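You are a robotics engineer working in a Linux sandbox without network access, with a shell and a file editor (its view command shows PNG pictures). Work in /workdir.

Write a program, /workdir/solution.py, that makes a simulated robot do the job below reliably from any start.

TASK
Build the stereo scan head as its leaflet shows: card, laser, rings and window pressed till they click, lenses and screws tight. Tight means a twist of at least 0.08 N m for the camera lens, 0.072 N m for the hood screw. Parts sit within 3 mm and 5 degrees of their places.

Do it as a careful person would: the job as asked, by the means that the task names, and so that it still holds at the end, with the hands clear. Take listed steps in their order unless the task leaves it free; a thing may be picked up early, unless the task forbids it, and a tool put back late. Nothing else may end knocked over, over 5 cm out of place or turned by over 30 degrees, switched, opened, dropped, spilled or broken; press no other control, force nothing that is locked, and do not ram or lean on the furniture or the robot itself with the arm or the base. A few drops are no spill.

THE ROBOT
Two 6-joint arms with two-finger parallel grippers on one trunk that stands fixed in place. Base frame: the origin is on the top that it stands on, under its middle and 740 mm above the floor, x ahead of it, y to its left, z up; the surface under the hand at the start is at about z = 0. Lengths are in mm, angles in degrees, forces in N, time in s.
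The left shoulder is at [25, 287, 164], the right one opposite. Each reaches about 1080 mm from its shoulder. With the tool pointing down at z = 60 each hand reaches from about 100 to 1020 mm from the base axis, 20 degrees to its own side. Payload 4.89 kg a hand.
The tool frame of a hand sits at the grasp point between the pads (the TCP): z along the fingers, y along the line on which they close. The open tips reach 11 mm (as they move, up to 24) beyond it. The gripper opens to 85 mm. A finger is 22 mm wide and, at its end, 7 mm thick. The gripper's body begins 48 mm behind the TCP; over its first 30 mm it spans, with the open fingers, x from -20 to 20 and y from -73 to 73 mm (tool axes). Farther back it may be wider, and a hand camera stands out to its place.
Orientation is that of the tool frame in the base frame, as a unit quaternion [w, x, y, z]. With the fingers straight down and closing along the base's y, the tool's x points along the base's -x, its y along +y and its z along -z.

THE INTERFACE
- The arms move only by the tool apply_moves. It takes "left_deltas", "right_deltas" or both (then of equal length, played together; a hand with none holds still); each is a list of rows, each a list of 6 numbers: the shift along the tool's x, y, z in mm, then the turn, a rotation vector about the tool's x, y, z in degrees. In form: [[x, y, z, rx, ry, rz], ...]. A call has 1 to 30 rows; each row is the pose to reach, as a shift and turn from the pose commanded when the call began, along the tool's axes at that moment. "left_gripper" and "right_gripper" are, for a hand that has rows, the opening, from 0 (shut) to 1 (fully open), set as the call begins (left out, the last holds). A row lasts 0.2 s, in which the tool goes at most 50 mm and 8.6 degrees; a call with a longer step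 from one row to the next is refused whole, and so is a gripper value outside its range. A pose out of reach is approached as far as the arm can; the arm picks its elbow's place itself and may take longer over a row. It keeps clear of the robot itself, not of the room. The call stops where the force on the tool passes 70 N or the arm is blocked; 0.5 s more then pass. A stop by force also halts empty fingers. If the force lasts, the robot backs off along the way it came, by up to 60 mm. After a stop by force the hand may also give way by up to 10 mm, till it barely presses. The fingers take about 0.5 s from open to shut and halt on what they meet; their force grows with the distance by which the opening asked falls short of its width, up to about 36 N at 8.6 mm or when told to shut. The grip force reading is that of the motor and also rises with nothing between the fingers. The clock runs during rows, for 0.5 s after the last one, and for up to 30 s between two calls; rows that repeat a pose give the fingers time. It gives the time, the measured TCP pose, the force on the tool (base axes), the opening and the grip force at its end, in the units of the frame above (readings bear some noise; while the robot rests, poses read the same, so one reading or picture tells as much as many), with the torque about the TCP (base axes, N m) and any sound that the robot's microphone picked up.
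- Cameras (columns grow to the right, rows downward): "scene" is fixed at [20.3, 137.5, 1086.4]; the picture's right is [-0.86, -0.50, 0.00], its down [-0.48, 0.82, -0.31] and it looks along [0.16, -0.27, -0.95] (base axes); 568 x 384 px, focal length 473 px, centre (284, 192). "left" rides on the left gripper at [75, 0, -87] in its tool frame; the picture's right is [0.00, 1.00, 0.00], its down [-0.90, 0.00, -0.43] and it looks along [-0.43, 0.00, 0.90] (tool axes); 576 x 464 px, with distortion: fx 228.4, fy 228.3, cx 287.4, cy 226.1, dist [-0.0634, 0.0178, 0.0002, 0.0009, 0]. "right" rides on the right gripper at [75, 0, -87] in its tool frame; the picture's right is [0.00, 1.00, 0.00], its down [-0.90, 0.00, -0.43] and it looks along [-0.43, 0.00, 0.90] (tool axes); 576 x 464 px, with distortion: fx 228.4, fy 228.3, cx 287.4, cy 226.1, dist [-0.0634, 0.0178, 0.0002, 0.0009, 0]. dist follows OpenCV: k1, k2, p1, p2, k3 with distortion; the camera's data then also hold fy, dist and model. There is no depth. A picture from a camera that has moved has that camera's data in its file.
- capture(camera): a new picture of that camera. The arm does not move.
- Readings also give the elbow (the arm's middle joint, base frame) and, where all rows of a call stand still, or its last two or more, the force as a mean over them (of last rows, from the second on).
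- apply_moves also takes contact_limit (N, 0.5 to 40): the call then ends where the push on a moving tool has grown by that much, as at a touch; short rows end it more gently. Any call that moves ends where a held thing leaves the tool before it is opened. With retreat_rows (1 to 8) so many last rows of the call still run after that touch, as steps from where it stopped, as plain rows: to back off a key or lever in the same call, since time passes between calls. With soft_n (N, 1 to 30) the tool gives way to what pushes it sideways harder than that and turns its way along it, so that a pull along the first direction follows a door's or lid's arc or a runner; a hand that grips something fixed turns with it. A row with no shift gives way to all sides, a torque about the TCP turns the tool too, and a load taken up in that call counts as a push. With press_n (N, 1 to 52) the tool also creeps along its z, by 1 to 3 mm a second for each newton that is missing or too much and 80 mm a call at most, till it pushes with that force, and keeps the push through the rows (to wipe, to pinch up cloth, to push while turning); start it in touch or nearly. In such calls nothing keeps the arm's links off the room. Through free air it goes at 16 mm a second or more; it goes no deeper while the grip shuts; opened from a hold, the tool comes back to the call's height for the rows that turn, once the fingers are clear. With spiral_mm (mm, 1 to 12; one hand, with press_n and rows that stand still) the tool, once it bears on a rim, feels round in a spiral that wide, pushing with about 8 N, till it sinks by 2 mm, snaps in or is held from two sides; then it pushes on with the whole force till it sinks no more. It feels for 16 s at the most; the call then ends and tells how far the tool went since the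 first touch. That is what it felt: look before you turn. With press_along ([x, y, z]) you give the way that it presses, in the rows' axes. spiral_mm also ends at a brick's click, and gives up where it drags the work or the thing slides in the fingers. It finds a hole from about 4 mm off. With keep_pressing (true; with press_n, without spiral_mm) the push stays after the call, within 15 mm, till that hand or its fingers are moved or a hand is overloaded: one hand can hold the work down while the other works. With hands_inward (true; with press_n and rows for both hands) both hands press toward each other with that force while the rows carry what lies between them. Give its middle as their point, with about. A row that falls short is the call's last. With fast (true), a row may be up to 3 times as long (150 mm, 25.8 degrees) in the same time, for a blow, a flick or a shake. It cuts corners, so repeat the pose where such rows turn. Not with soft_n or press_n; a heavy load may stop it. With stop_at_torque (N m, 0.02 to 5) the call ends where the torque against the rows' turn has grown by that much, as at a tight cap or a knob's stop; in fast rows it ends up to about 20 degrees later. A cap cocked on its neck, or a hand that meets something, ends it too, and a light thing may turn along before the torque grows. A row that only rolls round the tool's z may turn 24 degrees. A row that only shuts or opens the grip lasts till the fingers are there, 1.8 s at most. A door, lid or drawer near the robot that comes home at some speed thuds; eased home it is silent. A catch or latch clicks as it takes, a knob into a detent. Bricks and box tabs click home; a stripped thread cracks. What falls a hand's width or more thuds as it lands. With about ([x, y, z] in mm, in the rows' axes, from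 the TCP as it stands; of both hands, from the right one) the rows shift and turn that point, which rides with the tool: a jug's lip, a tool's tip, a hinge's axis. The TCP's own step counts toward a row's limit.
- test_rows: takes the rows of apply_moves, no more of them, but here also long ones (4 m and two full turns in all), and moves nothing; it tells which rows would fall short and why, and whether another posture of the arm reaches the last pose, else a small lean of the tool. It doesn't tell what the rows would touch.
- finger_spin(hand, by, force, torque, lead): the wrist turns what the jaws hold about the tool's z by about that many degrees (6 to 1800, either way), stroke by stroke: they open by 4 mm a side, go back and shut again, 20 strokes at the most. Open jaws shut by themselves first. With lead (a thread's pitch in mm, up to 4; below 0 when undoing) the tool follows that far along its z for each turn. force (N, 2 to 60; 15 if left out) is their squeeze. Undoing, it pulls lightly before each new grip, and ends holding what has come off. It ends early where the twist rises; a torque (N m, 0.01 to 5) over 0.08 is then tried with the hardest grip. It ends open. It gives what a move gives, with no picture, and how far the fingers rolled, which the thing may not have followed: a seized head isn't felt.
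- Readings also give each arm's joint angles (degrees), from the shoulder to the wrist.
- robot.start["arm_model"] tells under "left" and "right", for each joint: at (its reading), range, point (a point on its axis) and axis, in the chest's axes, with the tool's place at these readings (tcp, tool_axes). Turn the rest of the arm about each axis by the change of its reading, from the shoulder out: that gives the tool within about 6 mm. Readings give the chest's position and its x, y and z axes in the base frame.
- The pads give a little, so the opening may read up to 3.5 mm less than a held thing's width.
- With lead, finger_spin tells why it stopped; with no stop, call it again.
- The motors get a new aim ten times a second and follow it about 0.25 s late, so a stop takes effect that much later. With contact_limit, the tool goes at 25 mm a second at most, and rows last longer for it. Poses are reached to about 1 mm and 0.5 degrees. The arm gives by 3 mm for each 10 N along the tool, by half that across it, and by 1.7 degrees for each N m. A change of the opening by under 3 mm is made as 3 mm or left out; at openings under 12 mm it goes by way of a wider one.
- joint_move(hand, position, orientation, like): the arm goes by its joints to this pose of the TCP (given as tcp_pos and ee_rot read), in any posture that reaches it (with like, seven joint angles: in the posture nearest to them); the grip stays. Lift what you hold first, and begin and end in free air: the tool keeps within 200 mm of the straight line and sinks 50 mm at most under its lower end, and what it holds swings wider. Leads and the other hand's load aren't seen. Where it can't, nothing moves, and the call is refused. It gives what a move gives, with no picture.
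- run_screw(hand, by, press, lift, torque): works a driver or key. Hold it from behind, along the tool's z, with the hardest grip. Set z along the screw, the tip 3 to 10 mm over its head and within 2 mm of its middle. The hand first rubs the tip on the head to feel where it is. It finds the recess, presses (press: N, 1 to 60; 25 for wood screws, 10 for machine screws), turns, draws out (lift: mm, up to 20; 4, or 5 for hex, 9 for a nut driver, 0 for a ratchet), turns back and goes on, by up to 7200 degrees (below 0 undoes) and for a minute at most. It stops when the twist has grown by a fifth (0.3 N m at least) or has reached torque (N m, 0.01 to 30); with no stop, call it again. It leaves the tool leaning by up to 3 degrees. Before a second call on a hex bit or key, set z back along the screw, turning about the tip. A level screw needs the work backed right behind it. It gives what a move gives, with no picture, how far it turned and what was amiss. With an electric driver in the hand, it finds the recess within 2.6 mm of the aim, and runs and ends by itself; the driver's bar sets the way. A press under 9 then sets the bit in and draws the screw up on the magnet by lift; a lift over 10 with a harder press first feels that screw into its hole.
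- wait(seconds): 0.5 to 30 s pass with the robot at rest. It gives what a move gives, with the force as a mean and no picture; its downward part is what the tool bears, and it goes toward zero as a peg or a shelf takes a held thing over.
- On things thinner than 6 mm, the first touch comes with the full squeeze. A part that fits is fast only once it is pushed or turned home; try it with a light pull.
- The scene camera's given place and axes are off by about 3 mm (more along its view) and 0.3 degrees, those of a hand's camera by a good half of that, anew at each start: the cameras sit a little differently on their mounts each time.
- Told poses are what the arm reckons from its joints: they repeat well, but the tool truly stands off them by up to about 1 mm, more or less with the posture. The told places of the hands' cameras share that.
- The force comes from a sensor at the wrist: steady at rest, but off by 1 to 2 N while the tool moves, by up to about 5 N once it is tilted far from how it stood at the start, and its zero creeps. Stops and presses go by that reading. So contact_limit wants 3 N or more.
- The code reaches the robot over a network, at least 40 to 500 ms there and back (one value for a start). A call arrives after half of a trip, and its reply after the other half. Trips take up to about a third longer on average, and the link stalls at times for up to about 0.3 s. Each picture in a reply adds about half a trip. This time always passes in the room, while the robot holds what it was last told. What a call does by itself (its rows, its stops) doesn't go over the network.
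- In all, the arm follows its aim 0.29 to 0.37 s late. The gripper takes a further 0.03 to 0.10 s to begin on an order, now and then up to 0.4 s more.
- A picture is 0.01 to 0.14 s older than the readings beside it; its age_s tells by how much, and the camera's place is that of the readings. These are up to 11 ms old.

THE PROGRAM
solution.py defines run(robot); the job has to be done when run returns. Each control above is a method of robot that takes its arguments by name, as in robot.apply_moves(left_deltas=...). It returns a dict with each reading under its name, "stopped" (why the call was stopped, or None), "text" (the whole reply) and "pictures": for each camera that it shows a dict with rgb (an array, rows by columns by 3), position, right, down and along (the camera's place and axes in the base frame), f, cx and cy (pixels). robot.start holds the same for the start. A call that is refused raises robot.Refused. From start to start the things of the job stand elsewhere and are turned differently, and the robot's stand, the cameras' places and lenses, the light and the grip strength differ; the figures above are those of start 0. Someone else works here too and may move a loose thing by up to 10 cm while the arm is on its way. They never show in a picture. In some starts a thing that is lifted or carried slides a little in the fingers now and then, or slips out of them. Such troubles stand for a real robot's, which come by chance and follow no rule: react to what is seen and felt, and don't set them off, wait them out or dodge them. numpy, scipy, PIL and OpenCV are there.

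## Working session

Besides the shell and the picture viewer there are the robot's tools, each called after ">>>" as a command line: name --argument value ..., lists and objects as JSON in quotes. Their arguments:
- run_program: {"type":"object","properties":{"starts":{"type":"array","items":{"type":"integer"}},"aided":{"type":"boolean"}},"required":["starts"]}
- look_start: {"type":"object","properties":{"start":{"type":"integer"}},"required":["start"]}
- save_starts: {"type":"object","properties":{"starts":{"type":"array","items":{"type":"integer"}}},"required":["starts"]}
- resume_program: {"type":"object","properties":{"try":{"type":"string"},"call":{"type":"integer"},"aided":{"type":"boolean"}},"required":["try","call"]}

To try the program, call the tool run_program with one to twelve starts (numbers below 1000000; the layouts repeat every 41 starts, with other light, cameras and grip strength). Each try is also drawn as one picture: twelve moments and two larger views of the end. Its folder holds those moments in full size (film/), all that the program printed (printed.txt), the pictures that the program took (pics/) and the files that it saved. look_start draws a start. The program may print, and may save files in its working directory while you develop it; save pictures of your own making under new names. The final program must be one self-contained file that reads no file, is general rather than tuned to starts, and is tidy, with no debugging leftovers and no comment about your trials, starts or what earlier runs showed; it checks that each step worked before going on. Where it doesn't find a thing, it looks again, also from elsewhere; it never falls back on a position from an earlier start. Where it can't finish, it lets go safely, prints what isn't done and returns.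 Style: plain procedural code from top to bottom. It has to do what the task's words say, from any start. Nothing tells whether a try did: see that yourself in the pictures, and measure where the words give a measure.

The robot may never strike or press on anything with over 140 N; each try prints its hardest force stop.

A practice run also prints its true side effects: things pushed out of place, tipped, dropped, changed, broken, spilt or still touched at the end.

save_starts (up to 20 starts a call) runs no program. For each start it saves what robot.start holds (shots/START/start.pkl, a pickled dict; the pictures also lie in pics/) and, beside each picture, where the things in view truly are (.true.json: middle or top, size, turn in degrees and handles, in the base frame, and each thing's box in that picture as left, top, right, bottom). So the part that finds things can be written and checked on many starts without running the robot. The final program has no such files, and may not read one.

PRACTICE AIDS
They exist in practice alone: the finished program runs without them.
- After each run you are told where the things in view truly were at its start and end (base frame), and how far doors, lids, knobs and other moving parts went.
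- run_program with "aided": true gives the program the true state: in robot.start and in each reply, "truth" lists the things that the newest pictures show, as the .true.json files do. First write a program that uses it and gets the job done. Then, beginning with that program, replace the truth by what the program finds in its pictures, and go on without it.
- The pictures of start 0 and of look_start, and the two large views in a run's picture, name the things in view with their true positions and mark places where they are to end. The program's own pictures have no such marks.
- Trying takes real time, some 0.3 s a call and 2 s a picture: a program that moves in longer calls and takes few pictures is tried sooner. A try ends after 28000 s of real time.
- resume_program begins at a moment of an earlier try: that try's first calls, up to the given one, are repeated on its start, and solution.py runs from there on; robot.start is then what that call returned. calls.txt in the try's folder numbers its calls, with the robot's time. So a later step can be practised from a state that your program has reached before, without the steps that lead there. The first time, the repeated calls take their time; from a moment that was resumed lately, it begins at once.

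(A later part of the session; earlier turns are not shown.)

>>> run_program --starts '[225,226,227,228,229,231,232,233,234,235,236,237]' --aided false

```text
start 225: the program ran to its end; ended at 1704 s after 792 calls; force stops 0; side effects: none; picture: runs/048_start225/film.png
truly, at the start (base frame, mm): scan head chassis middle [301.0, -80.0, 23.0], turned -84.0 degrees; copper heat sink middle [435.0, -224.0, 17.0], turned -30.0 degrees; camera module middle [397.0, 50.0, 18.0], turned -157.0 degrees; camera module middle [248.0, 93.0, 18.0], turned 170.0 degrees; scan head hood middle [130.0, 36.0, 25.0], turned 103.0 degrees; circuit card middle [312.0, -366.0, 22.0], turned -99.0 degrees; laser module middle [389.0, -63.0, 10.0], turned -163.0 degrees; camera lens middle [190.0, -242.0, 13.0], turned 83.0 degrees; camera lens middle [467.0, 194.0, 13.0], turned -170.0 degrees; hood screw middle [507.0, -346.0, 3.0], turned -138.0 degrees; lamp ring middle [329.0, 138.0, 6.0], turned 61.0 degrees; hood screw middle [468.0, -304.0, 3.0], turned 165.0 degrees; lamp ring middle [424.0, 118.0, 6.0], turned -101.0 degrees; laser window middle [413.0, -291.0, 8.0], turned -82.0 degrees; scan head leaflet middle [637.0, -85.0, 133.0], turned -89.0 degrees; target tower middle [385.0, 222.0, 52.0], turned -90.0 degrees
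truly, at the end (base frame, mm): scan head chassis middle [300.0, -73.0, 23.0], turned -96.0 degrees; camera module middle [307.0, -6.0, 24.0], turned 175.0 degrees; scan head hood middle [300.0, -73.0, 31.0], turned -96.0 degrees; camera lens middle [307.0, -6.0, 58.0], turned 159.0 degrees; camera lens middle [293.0, -141.0, 58.0], turned -3.0 degrees; hood screw middle [310.0, 30.0, 40.0], turned 20.0 degrees; lamp ring middle [293.0, -141.0, 55.0], turned -140.0 degrees; hood screw middle [290.0, -177.0, 40.0], turned 72.0 degrees; lamp ring middle [307.0, -5.0, 55.0], turned 90.0 degrees; laser window middle [294.0, -93.0, 57.0], turned 172.0 degrees; set-up leaflet middle [642.0, 470.0, 133.0], turned -90.0 degrees
chassis: done
card: done
sink: done
laser: done
module: done
module: done
hood: done
the fingers have slid off the screw; trying again
screw: done
there is no room to take the screw; trying again
screw: done
lens: done
lens: done
ring: done
ring: done
window: done
The scan head is built.

start 226: the program ran to its end; ended at 1519 s after 691 calls; force stops 0; side effects: none; picture: runs/048_start226/film.png
truly, at the start (base frame, mm): scan head chassis middle [271.0, -88.0, 23.0], turned 107.0 degrees; copper heat sink middle [110.0, -120.0, 17.0], turned 43.0 degrees; camera module middle [337.0, -251.0, 18.0], turned 102.0 degrees; camera module middle [142.0, -41.0, 18.0], turned -25.0 degrees; scan head hood middle [386.0, -102.0, 25.0], turned -90.0 degrees; circuit card middle [385.0, -352.0, 22.0], turned -85.0 degrees; laser module middle [260.0, -383.0, 10.0], turned 158.0 degrees; camera lens middle [467.0, 104.0, 13.0], turned 70.0 degrees; camera lens middle [121.0, 103.0, 13.0], turned 146.0 degrees; lamp ring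 middle [378.0, 126.0, 6.0], turned 102.0 degrees; hood screw middle [226.0, -264.0, 3.0], turned -48.0 degrees; lamp ring middle [221.0, 81.0, 6.0], turned 110.0 degrees; laser window middle [451.0, -282.0, 8.0], turned 95.0 degrees; scan head leaflet middle [647.0, -147.0, 133.0], turned -89.0 degrees; cross screwdriver middle [508.0, -74.0, 15.0], turned -87.0 degrees; turntable leaflet middle [567.0, -815.0, 133.0], turned -90.0 degrees
truly, at the end (base frame, mm): scan head chassis middle [267.0, -88.0, 23.0], turned 84.0 degrees; camera module middle [260.0, -156.0, 24.0], turned 86.0 degrees; scan head hood middle [267.0, -89.0, 31.0], turned 84.0 degrees; camera lens middle [274.0, -21.0, 58.0], turned 172.0 degrees; camera lens middle [260.0, -156.0, 58.0], turned 7.0 degrees; hood screw middle [256.0, -192.0, 40.0], turned 21.0 degrees; lamp ring middle [260.0, -156.0, 55.0], turned -9.0 degrees; lamp ring middle [274.0, -21.0, 55.0], turned -168.0 degrees; laser window middle [273.0, -69.0, 57.0], turned -74.0 degrees; set-up leaflet middle [642.0, 470.0, 133.0], turned -90.0 degrees
chassis: done
card: done
sink: done
laser: done
module: done
module: done
hood: done
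screw: done
screw: done
lens: done
lens: done
ring: done
ring: done
window: done
The scan head is built.

start 227: the program ran to its end; ended at 1567 s after 694 calls; force stops 0; side effects: none; picture: runs/048_start227/film.png
truly, at the start (base frame, mm): scan head chassis middle [268.0, -91.0, 23.0], turned -86.0 degrees; copper heat sink middle [184.0, -122.0, 17.0], turned -85.0 degrees; camera module middle [224.0, 83.0, 18.0], turned 154.0 degrees; camera module middle [110.0, 61.0, 18.0], turned 114.0 degrees; scan head hood middle [353.0, -50.0, 25.0], turned -90.0 degrees; circuit card middle [417.0, -264.0, 22.0], turned -90.0 degrees; laser module middle [103.0, -214.0, 10.0], turned 109.0 degrees; camera lens middle [356.0, 121.0, 13.0], turned -121.0 degrees; camera lens middle [150.0, 236.0, 13.0], turned -70.0 degrees; lamp ring middle [284.0, 166.0, 6.0], turned -109.0 degrees; hood screw middle [467.0, -133.0, 3.0], turned 161.0 degrees; lamp ring middle [434.0, 127.0, 6.0], turned -168.0 degrees; laser window middle [249.0, -381.0, 8.0], turned 64.0 degrees; card and screw holder middle [395.0, -264.0, 8.0], turned -90.0 degrees; scan head leaflet middle [600.0, -60.0, 133.0], turned -89.0 degrees; cross screwdriver middle [430.0, -46.0, 15.0], turned -86.0 degrees
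truly, at the end (base frame, mm): scan head chassis middle [256.0, -87.0, 23.0], turned -101.0 degrees; camera module middle [269.0, -20.0, 24.0], turned 170.0 degrees; scan head hood middle [255.0, -87.0, 31.0], turned -102.0 degrees; laser module middle [248.0, -106.0, 27.0], turned -99.0 degrees; camera lens middle [242.0, -154.0, 58.0], turned -28.0 degrees; camera lens middle [269.0, -20.0, 58.0], turned -21.0 degrees; hood screw middle [235.0, -189.0, 40.0], turned 5.0 degrees; lamp ring middle [269.0, -20.0, 55.0], turned -28.0 degrees; lamp ring middle [242.0, -154.0, 55.0], turned 62.0 degrees; laser window middle [248.0, -106.0, 57.0], turned 161.0 degrees; set-up leaflet middle [592.0, 520.0, 133.0], turned -90.0 degrees; target tower middle [335.0, 328.0, 52.0], turned -90.0 degrees
chassis: done
card: done
sink: done
laser: done
module: done
module: done
hood: done
screw: done
screw: done
lens: done
lens: done
ring: done
ring: done
window: done
The scan head is built.

start 228: the program ran to its end; ended at 1735 s after 850 calls; force stops 0; side effects: none; picture: runs/048_start228/film.png
truly, at the start (base frame, mm): scan head chassis middle [367.0, -437.0, 23.0], turned 179.0 degrees; copper heat sink middle [303.0, -318.0, 17.0], turned -36.0 degrees; camera module middle [94.0, -110.0, 18.0], turned -68.0 degrees; scan head hood middle [400.0, -60.0, 25.0], turned -88.0 degrees; circuit card middle [443.0, -296.0, 22.0], turned -79.0 degrees; camera lens middle [403.0, 126.0, 13.0], turned 94.0 degrees; hood screw middle [510.0, -280.0, 3.0], turned 47.0 degrees; lamp ring middle [211.0, -157.0, 6.0], turned -33.0 degrees; hood screw middle [283.0, -208.0, 3.0], turned -77.0 degrees; lamp ring middle [485.0, 134.0, 6.0], turned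 154.0 degrees; scan head leaflet middle [644.0, -121.0, 133.0], turned -90.0 degrees; cross screwdriver middle [481.0, -30.0, 15.0], turned -99.0 degrees; roller middle [383.0, -615.0, 27.0], turned 0.0 degrees; roller middle [323.0, -615.0, 27.0], turned 0.0 degrees; roller holder middle [323.0, -615.0, 16.0], turned -90.0 degrees; turntable leaflet middle [567.0, -815.0, 133.0], turned -90.0 degrees
truly, at the end (base frame, mm): scan head chassis middle [381.0, -435.0, 23.0], turned 135.0 degrees; scan head hood middle [381.0, -436.0, 31.0], turned 135.0 degrees; camera lens middle [332.0, -388.0, 58.0], turned -151.0 degrees; camera lens middle [429.0, -483.0, 58.0], turned 30.0 degrees; lamp ring middle [429.0, -483.0, 55.0], turned 119.0 degrees; hood screw middle [307.0, -362.0, 40.0], turned 28.0 degrees; lamp ring middle [333.0, -388.0, 55.0], turned -70.0 degrees; laser window middle [370.0, -419.0, 57.0], turned 110.0 degrees; set-up leaflet middle [642.0, 470.0, 133.0], turned -90.0 degrees
chassis: done
card: done
sink: done
laser: done
module: done
module: done
hood: done
screw: done
screw: done
lens: done
lens: done
ring: done
ring: done
window: done
The scan head is built.

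start 229: the program ran to its end; ended at 2347 s after 946 calls; force stops 0; side effects: none; picture: runs/048_start229/film.png
truly, at the start (base frame, mm): scan head chassis middle [271.0, -86.0, 23.0], turned -90.0 degrees; copper heat sink middle [114.0, -102.0, 17.0], turned -111.0 degrees; camera module middle [84.0, 35.0, 18.0], turned 96.0 degrees; camera module middle [137.0, -8.0, 18.0], turned -71.0 degrees; scan head hood middle [361.0, -54.0, 25.0], turned -89.0 degrees; circuit card middle [395.0, -271.0, 22.0], turned -98.0 degrees; laser module middle [435.0, -407.0, 10.0], turned 156.0 degrees; camera lens middle [139.0, 192.0, 13.0], turned -99.0 degrees; camera lens middle [330.0, 157.0, 13.0], turned -148.0 degrees; hood screw middle [472.0, -303.0, 3.0], turned -23.0 degrees; lamp ring middle [201.0, 123.0, 6.0], turned 102.0 degrees; lamp ring middle [439.0, 233.0, 6.0], turned 26.0 degrees; scan head leaflet middle [598.0, -31.0, 133.0], turned -89.0 degrees; turntable leaflet middle [517.0, -765.0, 133.0], turned -90.0 degrees; cross screwdriver middle [440.0, -76.0, 15.0], turned -83.0 degrees; target tower middle [335.0, 272.0, 52.0], turned -90.0 degrees
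truly, at the end (base frame, mm): scan head chassis middle [282.0, -92.0, 23.0], turned -100.0 degrees; camera module middle [294.0, -25.0, 24.0], turned 82.0 degrees; scan head hood middle [282.0, -93.0, 31.0], turned -100.0 degrees; camera lens middle [271.0, -160.0, 58.0], turned 173.0 degrees; camera lens middle [294.0, -25.0, 58.0], turned -25.0 degrees; lamp ring middle [294.0, -26.0, 55.0], turned -177.0 degrees; hood screw middle [300.0, 10.0, 40.0], turned -14.0 degrees; lamp ring middle [271.0, -160.0, 55.0], turned -104.0 degrees; laser window middle [275.0, -112.0, 57.0], turned 63.0 degrees; set-up leaflet middle [591.0, 520.0, 133.0], turned -90.0 degrees; target tower middle [335.0, 328.0, 52.0], turned -90.0 degrees
chassis: done
card: done
sink: done
laser: done
the left hand missed the module; trying again
module: done
module: done
hood: done
the screw does not go in; trying again
the left hand missed the screw; trying again
the right hand missed the screw; trying again
screw: done
the fingers have slid off the screw; trying again
the fingers have slid off the screw; trying again
screw: done
lens: done
lens: done
ring: done
ring: done
window: done
The scan head is built.

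start 231: the program ran to its end; ended at 1895 s after 836 calls; force stops 0; side effects: none; picture: runs/048_start231/film.png
truly, at the start (base frame, mm): scan head chassis middle [269.0, -44.0, 23.0], turned -93.0 degrees; copper heat sink middle [131.0, -131.0, 17.0], turned 5.0 degrees; camera module middle [344.0, 174.0, 18.0], turned -10.0 degrees; camera module middle [138.0, 153.0, 18.0], turned 125.0 degrees; scan head hood middle [363.0, -42.0, 25.0], turned -89.0 degrees; circuit card middle [382.0, -240.0, 22.0], turned -84.0 degrees; laser module middle [357.0, -370.0, 10.0], turned -52.0 degrees; camera lens middle [135.0, -232.0, 13.0], turned 162.0 degrees; camera lens middle [76.0, 111.0, 13.0], turned 106.0 degrees; lamp ring middle [107.0, -14.0, 6.0], turned 166.0 degrees; hood screw middle [251.0, -361.0, 3.0], turned 141.0 degrees; lamp ring middle [264.0, 187.0, 6.0], turned -170.0 degrees; laser window middle [229.0, -250.0, 8.0], turned 57.0 degrees; scan head leaflet middle [588.0, -17.0, 133.0], turned -91.0 degrees; target tower middle [335.0, 272.0, 52.0], turned -90.0 degrees; target tower middle [335.0, 328.0, 52.0], turned -90.0 degrees
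truly, at the end (base frame, mm): camera module middle [287.0, 30.0, 24.0], turned -107.0 degrees; scan head hood middle [266.0, -35.0, 31.0], turned -109.0 degrees; camera lens middle [244.0, -99.0, 58.0], turned -21.0 degrees; camera lens middle [287.0, 30.0, 58.0], turned 145.0 degrees; hood screw middle [299.0, 64.0, 40.0], turned -74.0 degrees; lamp ring middle [288.0, 30.0, 55.0], turned -154.0 degrees; lamp ring middle [244.0, -99.0, 55.0], turned -4.0 degrees; laser window middle [256.0, -52.0, 57.0], turned -67.0 degrees; set-up leaflet middle [592.0, 520.0, 133.0], turned -90.0 degrees; target tower middle [335.0, 328.0, 52.0], turned -90.0 degrees
chassis: done
card: done
the sink slipped out of the left hand; trying again
sink: done
laser: done
module: done
the module slipped out of the right hand; trying again
module: done
hood: done
the screw does not keep still; trying again
screw: done
screw: done
lens: done
lens: done
ring: done
ring: done
window: done
The scan head is built.

start 232: the program ran to its end; ended at 1802 s after 723 calls; force stops 0; side effects: none; picture: runs/048_start232/film.png
truly, at the start (base frame, mm): scan head chassis middle [312.0, -122.0, 23.0], turned -89.0 degrees; copper heat sink middle [214.0, -17.0, 17.0], turned 159.0 degrees; camera module middle [211.0, -83.0, 18.0], turned -147.0 degrees; camera module middle [245.0, 165.0, 18.0], turned -56.0 degrees; scan head hood middle [401.0, -118.0, 25.0], turned -88.0 degrees; circuit card middle [447.0, -338.0, 22.0], turned -86.0 degrees; laser module middle [243.0, -284.0, 10.0], turned -95.0 degrees; camera lens middle [239.0, -173.0, 13.0], turned -17.0 degrees; camera lens middle [121.0, -63.0, 13.0], turned -138.0 degrees; hood screw middle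 [260.0, -379.0, 3.0], turned -121.0 degrees; lamp ring middle [569.0, 179.0, 6.0], turned 14.0 degrees; lamp ring middle [337.0, 86.0, 6.0], turned 112.0 degrees; laser window middle [458.0, -446.0, 8.0], turned 55.0 degrees; scan head leaflet middle [637.0, -116.0, 133.0], turned -90.0 degrees; cross screwdriver middle [488.0, -117.0, 15.0], turned -92.0 degrees; target tower middle [385.0, 222.0, 52.0], turned -90.0 degrees
truly, at the end (base frame, mm): scan head chassis middle [307.0, -128.0, 23.0], turned -99.0 degrees; camera module middle [296.0, -195.0, 24.0], turned -99.0 degrees; scan head hood middle [307.0, -128.0, 31.0], turned -99.0 degrees; laser module middle [300.0, -147.0, 27.0], turned -99.0 degrees; camera lens middle [296.0, -195.0, 58.0], turned 8.0 degrees; camera lens middle [317.0, -61.0, 58.0], turned -21.0 degrees; hood screw middle [323.0, -25.0, 40.0], turned -141.0 degrees; lamp ring middle [318.0, -61.0, 55.0], turned -175.0 degrees; hood screw middle [290.0, -231.0, 40.0], turned -120.0 degrees; lamp ring middle [296.0, -195.0, 55.0], turned -1.0 degrees; laser window middle [300.0, -147.0, 57.0], turned -60.0 degrees; set-up leaflet middle [642.0, 470.0, 133.0], turned -90.0 degrees; target tower middle [385.0, 278.0, 52.0], turned -90.0 degrees
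chassis: done
card: done
sink: done
laser: done
module: done
module: done
hood: done
screw: done
the fingers have slid off the screw; trying again
screw: done
lens: done
lens: done
ring: done
ring: done
window: done
The scan head is built.

start 233: the program ran to its end; ended at 1567 s after 693 calls; force stops 0; side effects: none; picture: runs/048_start233/film.png
truly, at the start (base frame, mm): scan head chassis middle [322.0, -107.0, 23.0], turned -86.0 degrees; copper heat sink middle [247.0, -296.0, 17.0], turned -30.0 degrees; camera module middle [218.0, 149.0, 18.0], turned 178.0 degrees; camera module middle [355.0, 67.0, 18.0], turned 34.0 degrees; scan head hood middle [403.0, -100.0, 25.0], turned -90.0 degrees; circuit card middle [412.0, -319.0, 22.0], turned -72.0 degrees; laser module middle [199.0, -181.0, 10.0], turned 89.0 degrees; camera lens middle [211.0, -113.0, 13.0], turned -17.0 degrees; camera lens middle [114.0, 136.0, 13.0], turned 18.0 degrees; hood screw middle [187.0, -289.0, 3.0], turned 34.0 degrees; lamp ring middle [502.0, 135.0, 6.0], turned 111.0 degrees; hood screw middle [508.0, -332.0, 3.0], turned 15.0 degrees; lamp ring middle [208.0, 0.0, 6.0], turned 112.0 degrees; laser window middle [243.0, -200.0, 8.0], turned -106.0 degrees; card and screw holder middle [391.0, -326.0, 8.0], turned -72.0 degrees; roller middle [383.0, -615.0, 27.0], turned 0.0 degrees
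truly, at the end (base frame, mm): scan head chassis middle [314.0, -107.0, 23.0], turned -94.0 degrees; camera module middle [318.0, -40.0, 24.0], turned -93.0 degrees; scan head hood middle [314.0, -107.0, 31.0], turned -94.0 degrees; camera lens middle [309.0, -175.0, 58.0], turned -169.0 degrees; camera lens middle [318.0, -40.0, 58.0], turned -18.0 degrees; hood screw middle [321.0, -4.0, 40.0], turned 33.0 degrees; lamp ring middle [319.0, -39.0, 55.0], turned -75.0 degrees; hood screw middle [306.0, -211.0, 40.0], turned -90.0 degrees; lamp ring middle [309.0, -175.0, 55.0], turned 15.0 degrees; laser window middle [308.0, -127.0, 57.0], turned 146.0 degrees; set-up leaflet middle [642.0, 470.0, 133.0], turned -90.0 degrees
chassis: done
card: done
sink: done
laser: done
module: done
module: done
hood: done
screw: done
screw: done
lens: done
lens: done
ring: done
ring: done
window: done
The scan head is built.

start 234: the program ran to its end; ended at 2264 s after 913 calls; force stops 0; side effects: none; picture: runs/048_start234/film.png
truly, at the start (base frame, mm): scan head chassis middle [295.0, -86.0, 23.0], turned -82.0 degrees; copper heat sink middle [201.0, -450.0, 17.0], turned -122.0 degrees; camera module middle [158.0, -93.0, 18.0], turned 88.0 degrees; camera module middle [284.0, 118.0, 18.0], turned -49.0 degrees; scan head hood middle [398.0, -114.0, 25.0], turned -88.0 degrees; circuit card middle [434.0, -357.0, 22.0], turned -103.0 degrees; laser module middle [205.0, -205.0, 10.0], turned -24.0 degrees; camera lens middle [273.0, -311.0, 13.0], turned -89.0 degrees; camera lens middle [347.0, 153.0, 13.0], turned -86.0 degrees; lamp ring middle [550.0, 196.0, 6.0], turned 72.0 degrees; lamp ring middle [488.0, 7.0, 6.0],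 turned -76.0 degrees; laser window middle [320.0, -377.0, 8.0], turned 154.0 degrees; scan head leaflet middle [646.0, -145.0, 133.0], turned -92.0 degrees; card and screw holder middle [413.0, -352.0, 8.0], turned -103.0 degrees; cross screwdriver middle [488.0, -164.0, 15.0], turned -81.0 degrees; target tower middle [385.0, 222.0, 52.0], turned -90.0 degrees
truly, at the end (base frame, mm): scan head chassis middle [294.0, -86.0, 23.0], turned -100.0 degrees; camera module middle [282.0, -153.0, 24.0], turned -9.0 degrees; scan head hood middle [294.0, -85.0, 31.0], turned -100.0 degrees; laser module middle [286.0, -105.0, 27.0], turned 72.0 degrees; camera lens middle [306.0, -19.0, 58.0], turned 158.0 degrees; camera lens middle [282.0, -153.0, 58.0], turned 172.0 degrees; lamp ring middle [306.0, -18.0, 55.0], turned -116.0 degrees; hood screw middle [312.0, 17.0, 40.0], turned 18.0 degrees; lamp ring middle [282.0, -152.0, 55.0], turned -175.0 degrees; laser window middle [286.0, -104.0, 57.0], turned 49.0 degrees; set-up leaflet middle [642.0, 470.0, 133.0], turned -90.0 degrees
chassis: done
card: done
the sink slipped out of the right hand; trying again
sink: done
laser: done
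module: done
the module slipped out of the left hand; trying again
module: done
hood: done
screw: done
the screw slipped out of the left hand; trying again
the screw slipped out of the left hand; trying again
the screw slipped out of the left hand; trying again
screw: done
lens: done
lens: done
ring: done
ring: done
window: done
The scan head is built.

start 235: the program ran to its end; ended at 1895 s after 806 calls; force stops 0; side effects: none; picture: runs/048_start235/film.png
truly, at the start (base frame, mm): scan head chassis middle [158.0, -96.0, 23.0], turned 78.0 degrees; copper heat sink middle [290.0, -264.0, 17.0], turned 124.0 degrees; camera module middle [261.0, -55.0, 18.0], turned -99.0 degrees; camera module middle [178.0, 80.0, 18.0], turned 169.0 degrees; scan head hood middle [388.0, -159.0, 25.0], turned -96.0 degrees; circuit card middle [323.0, -401.0, 22.0], turned -62.0 degrees; laser module middle [320.0, 11.0, 10.0], turned 15.0 degrees; camera lens middle [149.0, -313.0, 13.0], turned -51.0 degrees; camera lens middle [472.0, 25.0, 13.0], turned 165.0 degrees; hood screw middle [255.0, -197.0, 3.0], turned -150.0 degrees; lamp ring middle [386.0, 89.0, 6.0], turned 125.0 degrees; lamp ring middle [471.0, 121.0, 6.0], turned -67.0 degrees; laser window middle [414.0, -446.0, 8.0], turned -87.0 degrees; target tower middle [385.0, 172.0, 52.0], turned -90.0 degrees; target tower middle [385.0, 228.0, 52.0], turned -90.0 degrees; scan head leaflet middle [639.0, -197.0, 133.0], turned -89.0 degrees
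truly, at the end (base frame, mm): scan head chassis middle [167.0, -96.0, 23.0], turned 68.0 degrees; camera module middle [192.0, -33.0, 24.0], turned -22.0 degrees; scan head hood middle [167.0, -96.0, 31.0], turned 68.0 degrees; laser module middle [178.0, -79.0, 27.0], turned 70.0 degrees; camera lens middle [141.0, -159.0, 58.0], turned 6.0 degrees; camera lens middle [192.0, -33.0, 58.0], turned -22.0 degrees; lamp ring middle [192.0, -33.0, 55.0], turned -98.0 degrees; hood screw middle [128.0, -193.0, 40.0], turned -167.0 degrees; lamp ring middle [141.0, -159.0, 55.0], turned -179.0 degrees; laser window middle [178.0, -79.0, 57.0], turned -32.0 degrees; set-up leaflet middle [642.0, 420.0, 133.0], turned -90.0 degrees
chassis: done
card: done
sink: done
laser: done
module: done
the module slipped out of the left hand; trying again
module: done
hood: done
screw: done
the right hand missed the screw; trying again
screw: done
lens: done
the right hand missed the lens; trying again
lens: done
ring: done
ring: done
window: done
The scan head is built.

start 236: the program ran to its end; ended at 1698 s after 729 calls; force stops 0; side effects: none; picture: runs/048_start236/film.png
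truly, at the start (base frame, mm): scan head chassis middle [313.0, -35.0, 23.0], turned -87.0 degrees; copper heat sink middle [196.0, -83.0, 17.0], turned 78.0 degrees; camera module middle [72.0, 76.0, 18.0], turned -176.0 degrees; camera module middle [464.0, 133.0, 18.0], turned -91.0 degrees; scan head hood middle [401.0, -56.0, 25.0], turned -88.0 degrees; circuit card middle [459.0, -247.0, 22.0], turned -91.0 degrees; laser module middle [359.0, -399.0, 10.0], turned -73.0 degrees; camera lens middle [179.0, 3.0, 13.0], turned -73.0 degrees; camera lens middle [295.0, 155.0, 13.0], turned -101.0 degrees; hood screw middle [512.0, -365.0, 3.0], turned -163.0 degrees; lamp ring middle [372.0, 181.0, 6.0], turned -100.0 degrees; hood screw middle [288.0, -314.0, 3.0], turned -150.0 degrees; lamp ring middle [533.0, 233.0, 6.0], turned -133.0 degrees; laser window middle [184.0, -308.0, 8.0], turned -3.0 degrees; card and screw holder middle [437.0, -247.0, 8.0], turned -91.0 degrees; roller middle [383.0, -565.0, 27.0], turned 0.0 degrees
truly, at the end (base frame, mm): scan head chassis middle [319.0, -34.0, 23.0], turned -97.0 degrees; camera module middle [327.0, 33.0, 24.0], turned -96.0 degrees; scan head hood middle [319.0, -35.0, 31.0], turned -97.0 degrees; camera lens middle [310.0, -102.0, 58.0], turned 176.0 degrees; camera lens middle [327.0, 33.0, 58.0], turned -19.0 degrees; hood screw middle [306.0, -137.0, 40.0], turned -127.0 degrees; lamp ring middle [328.0, 33.0, 55.0], turned 39.0 degrees; hood screw middle [332.0, 69.0, 40.0], turned -138.0 degrees; lamp ring middle [311.0, -102.0, 55.0], turned 85.0 degrees; laser window middle [313.0, -54.0, 57.0], turned -158.0 degrees; target tower middle [385.0, 328.0, 52.0], turned -90.0 degrees; set-up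 leaflet middle [641.0, 520.0, 133.0], turned -90.0 degrees
chassis: done
card: done
sink: done
laser: done
module: done
module: done
hood: done
screw: done
screw: done
lens: done
lens: done
ring: done
ring: done
window: done
The scan head is built.

start 237: the program ran to its end; ended at 1684 s after 743 calls; force stops 0; side effects: none; picture: runs/048_start237/film.png
truly, at the start (base frame, mm): scan head chassis middle [187.0, -41.0, 23.0], turned -93.0 degrees; copper heat sink middle [485.0, -326.0, 17.0], turned -159.0 degrees; camera module middle [98.0, 111.0, 18.0], turned -138.0 degrees; camera module middle [117.0, -37.0, 18.0], turned -148.0 degrees; scan head hood middle [287.0, -79.0, 25.0], turned 88.0 degrees; circuit card middle [340.0, -265.0, 22.0], turned -90.0 degrees; laser module middle [327.0, -366.0, 10.0], turned -98.0 degrees; camera lens middle [358.0, 242.0, 13.0], turned 98.0 degrees; camera lens middle [32.0, 100.0, 13.0], turned 76.0 degrees; hood screw middle [418.0, -9.0, 3.0], turned 153.0 degrees; lamp ring middle [277.0, 92.0, 6.0], turned -169.0 degrees; lamp ring middle [151.0, 197.0, 6.0], turned 18.0 degrees; laser window middle [3.0, -271.0, 8.0], turned 147.0 degrees; scan head leaflet middle [542.0, -50.0, 133.0], turned -90.0 degrees; target tower middle [285.0, 272.0, 52.0], turned -90.0 degrees; card and screw holder middle [318.0, -265.0, 8.0], turned -90.0 degrees
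truly, at the end (base frame, mm): scan head chassis middle [186.0, -42.0, 23.0], turned -98.0 degrees; camera module middle [196.0, 26.0, 24.0], turned -7.0 degrees; scan head hood middle [186.0, -42.0, 31.0], turned -98.0 degrees; camera lens middle [196.0, 26.0, 58.0], turned 159.0 degrees; camera lens middle [177.0, -109.0, 58.0], turned 10.0 degrees; hood screw middle [201.0, 61.0, 40.0], turned -136.0 degrees; lamp ring middle [177.0, -109.0, 55.0], turned 96.0 degrees; lamp ring middle [196.0, 25.0, 55.0], turned 69.0 degrees; laser window middle [180.0, -61.0, 57.0], turned -128.0 degrees; set-up leaflet middle [541.0, 520.0, 133.0], turned -90.0 degrees
chassis: done
card: done
sink: done
laser: done
module: done
module: done
hood: done
screw: done
there is no room to take the screw; trying again
there is no room to take the screw; trying again
screw: done
lens: done
lens: done
ring: done
ring: done
the left hand finds no free way; trying again
window: done
The scan head is built.
```

View /workdir/runs/048_start229/film.png

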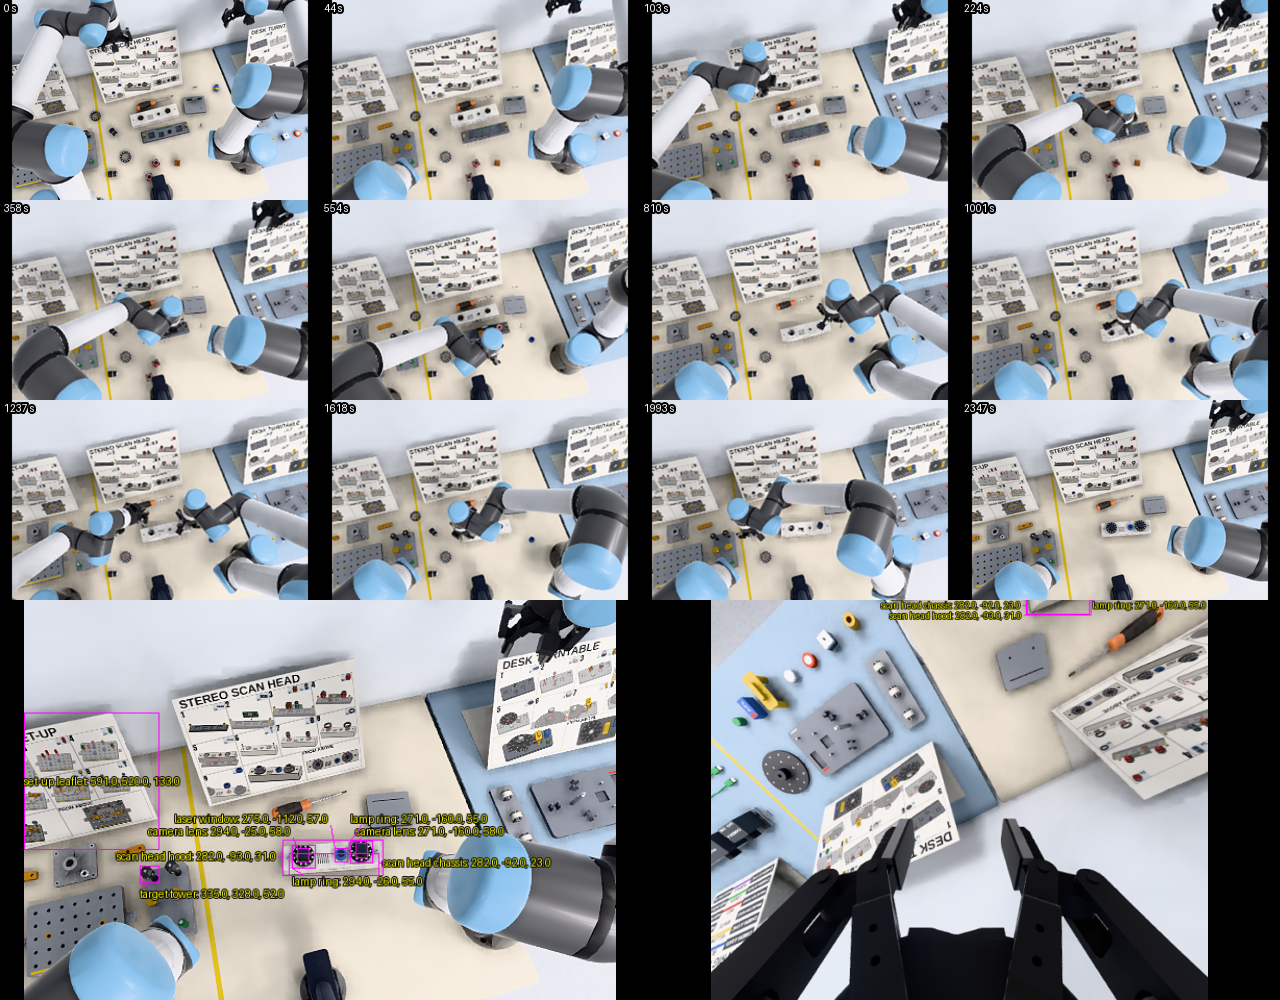

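```bash
cd /workdir; ls runs/048_start229 runs/048_start229/film; ls runs/048_start229/pics | tail -4
```

```text
runs/048_start229:
calls.txt
film
film.png
pics
printed.txt
solution.py

runs/048_start229/film:
00_0s.png
01_44s.png
02_103s.png
03_224s.png
04_358s.png
05_554s.png
06_810s.png
07_1001s.png
08_1237s.png
09_1618s.png
10_1993s.png
11_2347s.png
989_left.json
989_left.png
996_left.json
996_left.png
```

```bash
cd /workdir; cat > /tmp/ends.py <<'E'
import glob,json,sys,numpy as np,cv2,re,os
ends={225:(300,-73,-96),226:(267,-88,84),227:(256,-87,-101),228:(381,-435,135),229:(282,-92,-100),231:(266,-35,-109),232:(307,-128,-99),233:(314,-107,-94),234:(294,-86,-100),235:(167,-96,68),236:(319,-34,-97),237:(186,-42,-98)}
tiles=[]
for s,(x,y,yaw) in ends.items():
    r=f'runs/048_start{s}'
    f=sorted(glob.glob(r+'/pics/*.png'),key=lambda p:int(os.path.basename(p).split('_')[0]))[-1]
    im=cv2.imread(f); 
    im=cv2.resize(im[:340],(480,283),interpolation=cv2.INTER_AREA)
    cv2.putText(im,f'{s} {os.path.basename(f)}',(5,18),0,0.6,(0,0,255),2); tiles.append(im)
cv2.imwrite('v/ends048.png',np.vstack([np.hstack(tiles[i:i+3]) for i in range(0,12,3)]))
E
python3 /tmp/ends.py; tail -5 runs/048_start229/calls.txt
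```

```text
942 2333.0 s apply_moves
943 2334.7 s apply_moves
944 2335.0 s capture
945 2341.2 s apply_moves
946 2346.7 s apply_moves
```

View /workdir/v/ends048.png

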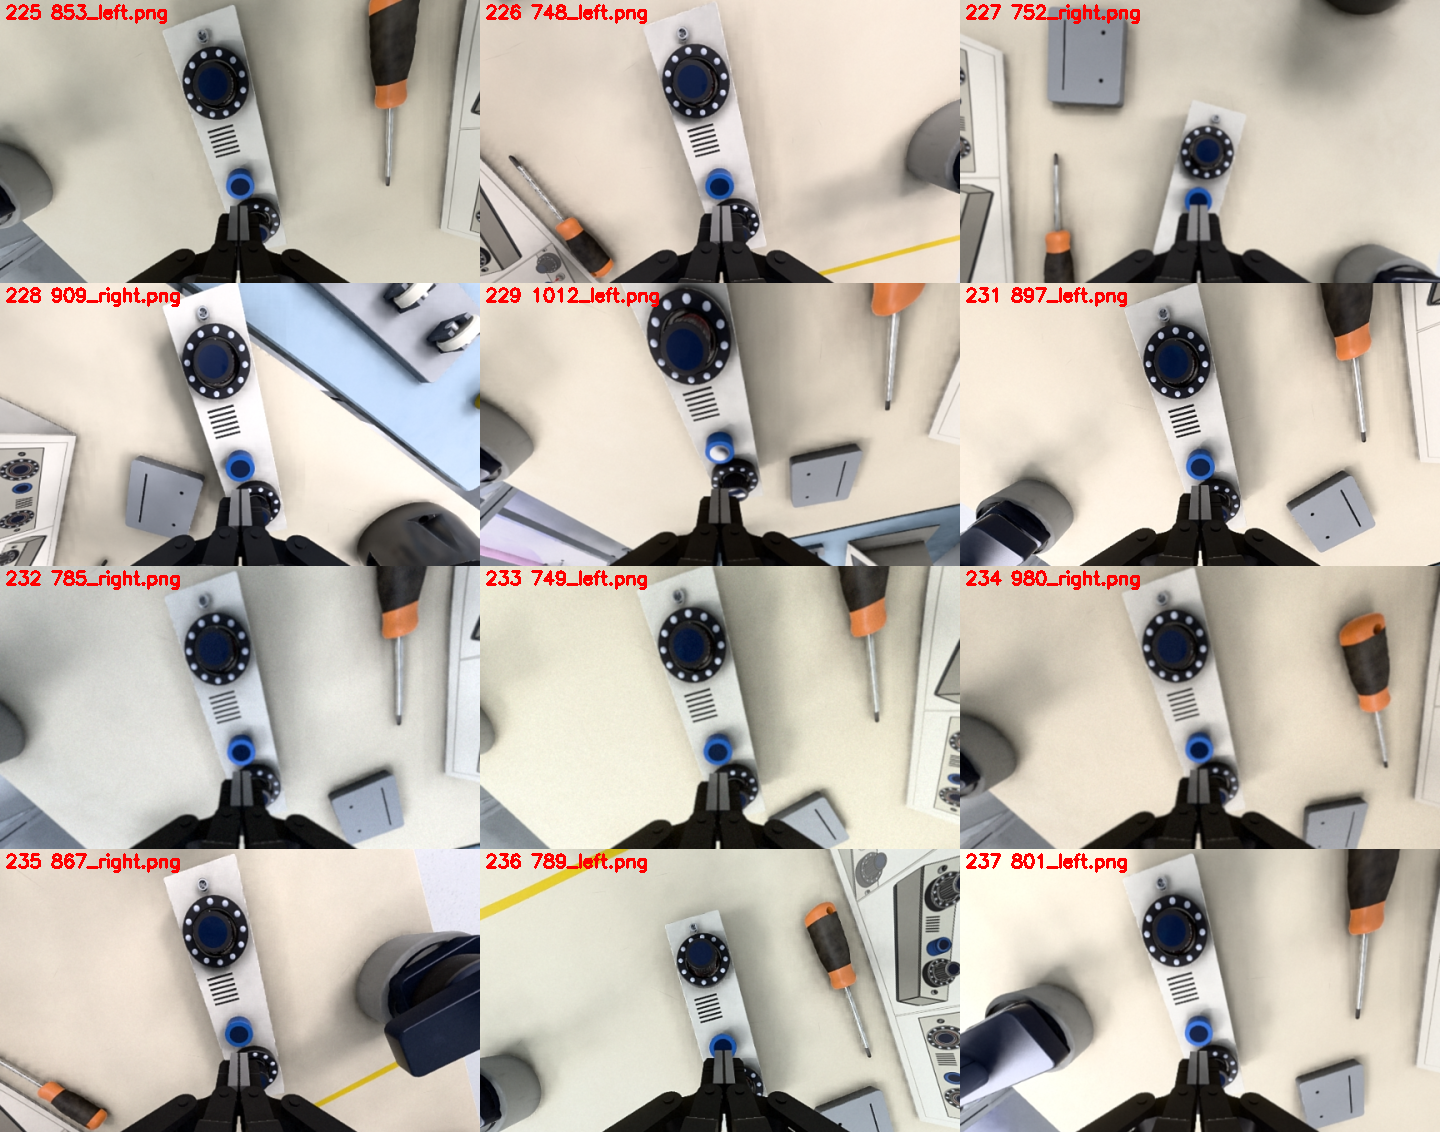

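```bash
cd /workdir; cat runs/048_start229/pics/1012_left.json | head -40 | tr -d ' \n' | cut -c1-700; echo; cat > /tmp/ends2.py <<'E'
import glob,json,sys,numpy as np,cv2,re,os
ends={225:(300,-73,-96),226:(267,-88,84),227:(256,-87,-101),228:(381,-435,135),229:(282,-92,-100),231:(266,-35,-109),232:(307,-128,-99),233:(314,-107,-94),234:(294,-86,-100),235:(167,-96,68),236:(319,-34,-97),237:(186,-42,-98)}
tiles=[]
for s,(x,y,yaw) in ends.items():
    r=f'runs/048_start{s}'
    fs=sorted(glob.glob(r+'/pics/*.png'),key=lambda p:int(os.path.basename(p).split('_')[0]))[-11:]
    for side in (1,-1):
        p=np.array([x+side*104*np.cos(np.radians(yaw)),y+side*104*np.sin(np.radians(yaw)),52]); best=None
        for f in fs:
            j=json.load(open(f[:-4]+'.json')); R=np.array([j['right'],j['down'],j['along']]); l=R@(p-j['position'])
            if l[2]<20: continue
            u=l[:2]/l[2]; q=u@u; k=j['dist']; px=u*(1+k[0]*q+k[1]*q*q)*j['f']+(j['cx'],j['cy'])
            if q>1.8 or not(25<px[0]<550 and 25<px[1]<300) or (abs(px[0]-288)<70 and px[1]>190): continue
            v=p-j['position']; m=-v[2]/np.linalg.norm(v)**2
            if best is None or m>best[0]: best=(m,f,px,l[2])
        if best:
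            im=cv2.imread(best[1]); w=int(228*26/best[3]); t=cv2.getRectSubPix(im,(2*w,2*w),tuple(map(float,best[2]))); t=cv2.resize(t,(170,170),interpolation=cv2.INTER_CUBIC)
        else: t=np.zeros((170,170,3),np.uint8)
        cv2.putText(t,f'{s} {side:+d}',(5,18),0,0.6,(0,0,255),2); tiles.append(t)
cv2.imwrite('v/screws048.png',np.vstack([np.hstack(tiles[i:i+8]) for i in range(0,24,8)]))
E
python3 /tmp/ends2.py
```

```text
{"position":[321.9,-11.6,196.2],"right":[0.9077,-0.4197,-0.0011],"down":[-0.2929,-0.6352,0.7147],"along":[-0.3007,-0.6484,-0.6994],"f":228.4,"cx":287.4,"cy":226.1,"fy":228.3,"dist":[-0.0634,0.0178,0.0002,0.0009,0],"model":"radial","age_s":0.026}
```

View /workdir/v/screws048.png

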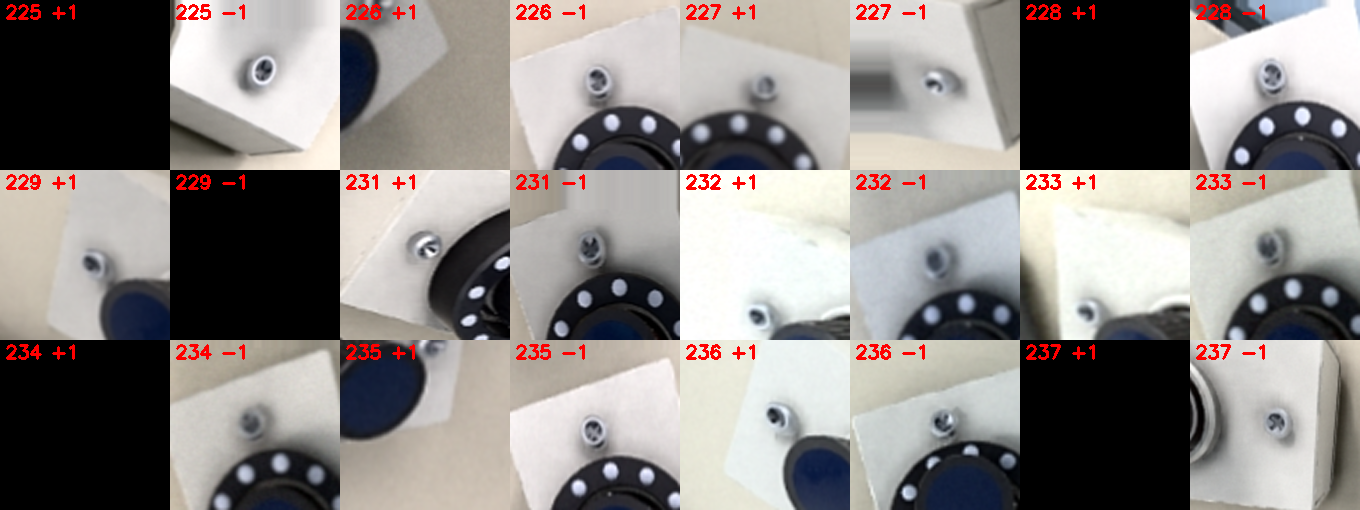

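```bash
cd /workdir; cat > /tmp/ends3.py <<'E'
import glob,json,sys,numpy as np,cv2,re,os
ends={226:(267,-88,84),234:(294,-86,-100),235:(167,-96,68),237:(186,-42,-98)}
rows=[]
for s,(x,y,yaw) in ends.items():
    r=f'runs/048_start{s}'
    fs=sorted(glob.glob(r+'/pics/*.png'),key=lambda p:int(os.path.basename(p).split('_')[0]))[::-1]
    p=np.array([x+104*np.cos(np.radians(yaw)),y+104*np.sin(np.radians(yaw)),52]); tiles=[]
    for f in fs:
        j=json.load(open(f[:-4]+'.json')); R=np.array([j['right'],j['down'],j['along']]); l=R@(p-j['position'])
        if l[2]<20 or 'dist' not in j: continue
        u=l[:2]/l[2]; q=u@u; k=j['dist']; px=u*(1+k[0]*q+k[1]*q*q)*j['f']+(j['cx'],j['cy'])
        if q>2.2 or not(15<px[0]<560 and 15<px[1]<320) or np.linalg.norm(l)>300: continue
        im=cv2.imread(f); w=int(228*45/l[2]); t=cv2.getRectSubPix(im,(2*w,2*w),tuple(map(float,px))); t=cv2.resize(t,(210,210),interpolation=cv2.INTER_CUBIC)
        cv2.putText(t,f'{s} {os.path.basename(f)[:-4]}',(5,18),0,0.6,(0,0,255),2); tiles.append(t)
        if len(tiles)==6: break
    tiles+=[np.zeros((210,210,3),np.uint8)]*(6-len(tiles)); rows.append(np.hstack(tiles))
cv2.imwrite('v/screws048b.png',np.vstack(rows))
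E
python3 /tmp/ends3.py
```

```text
(no output)
```

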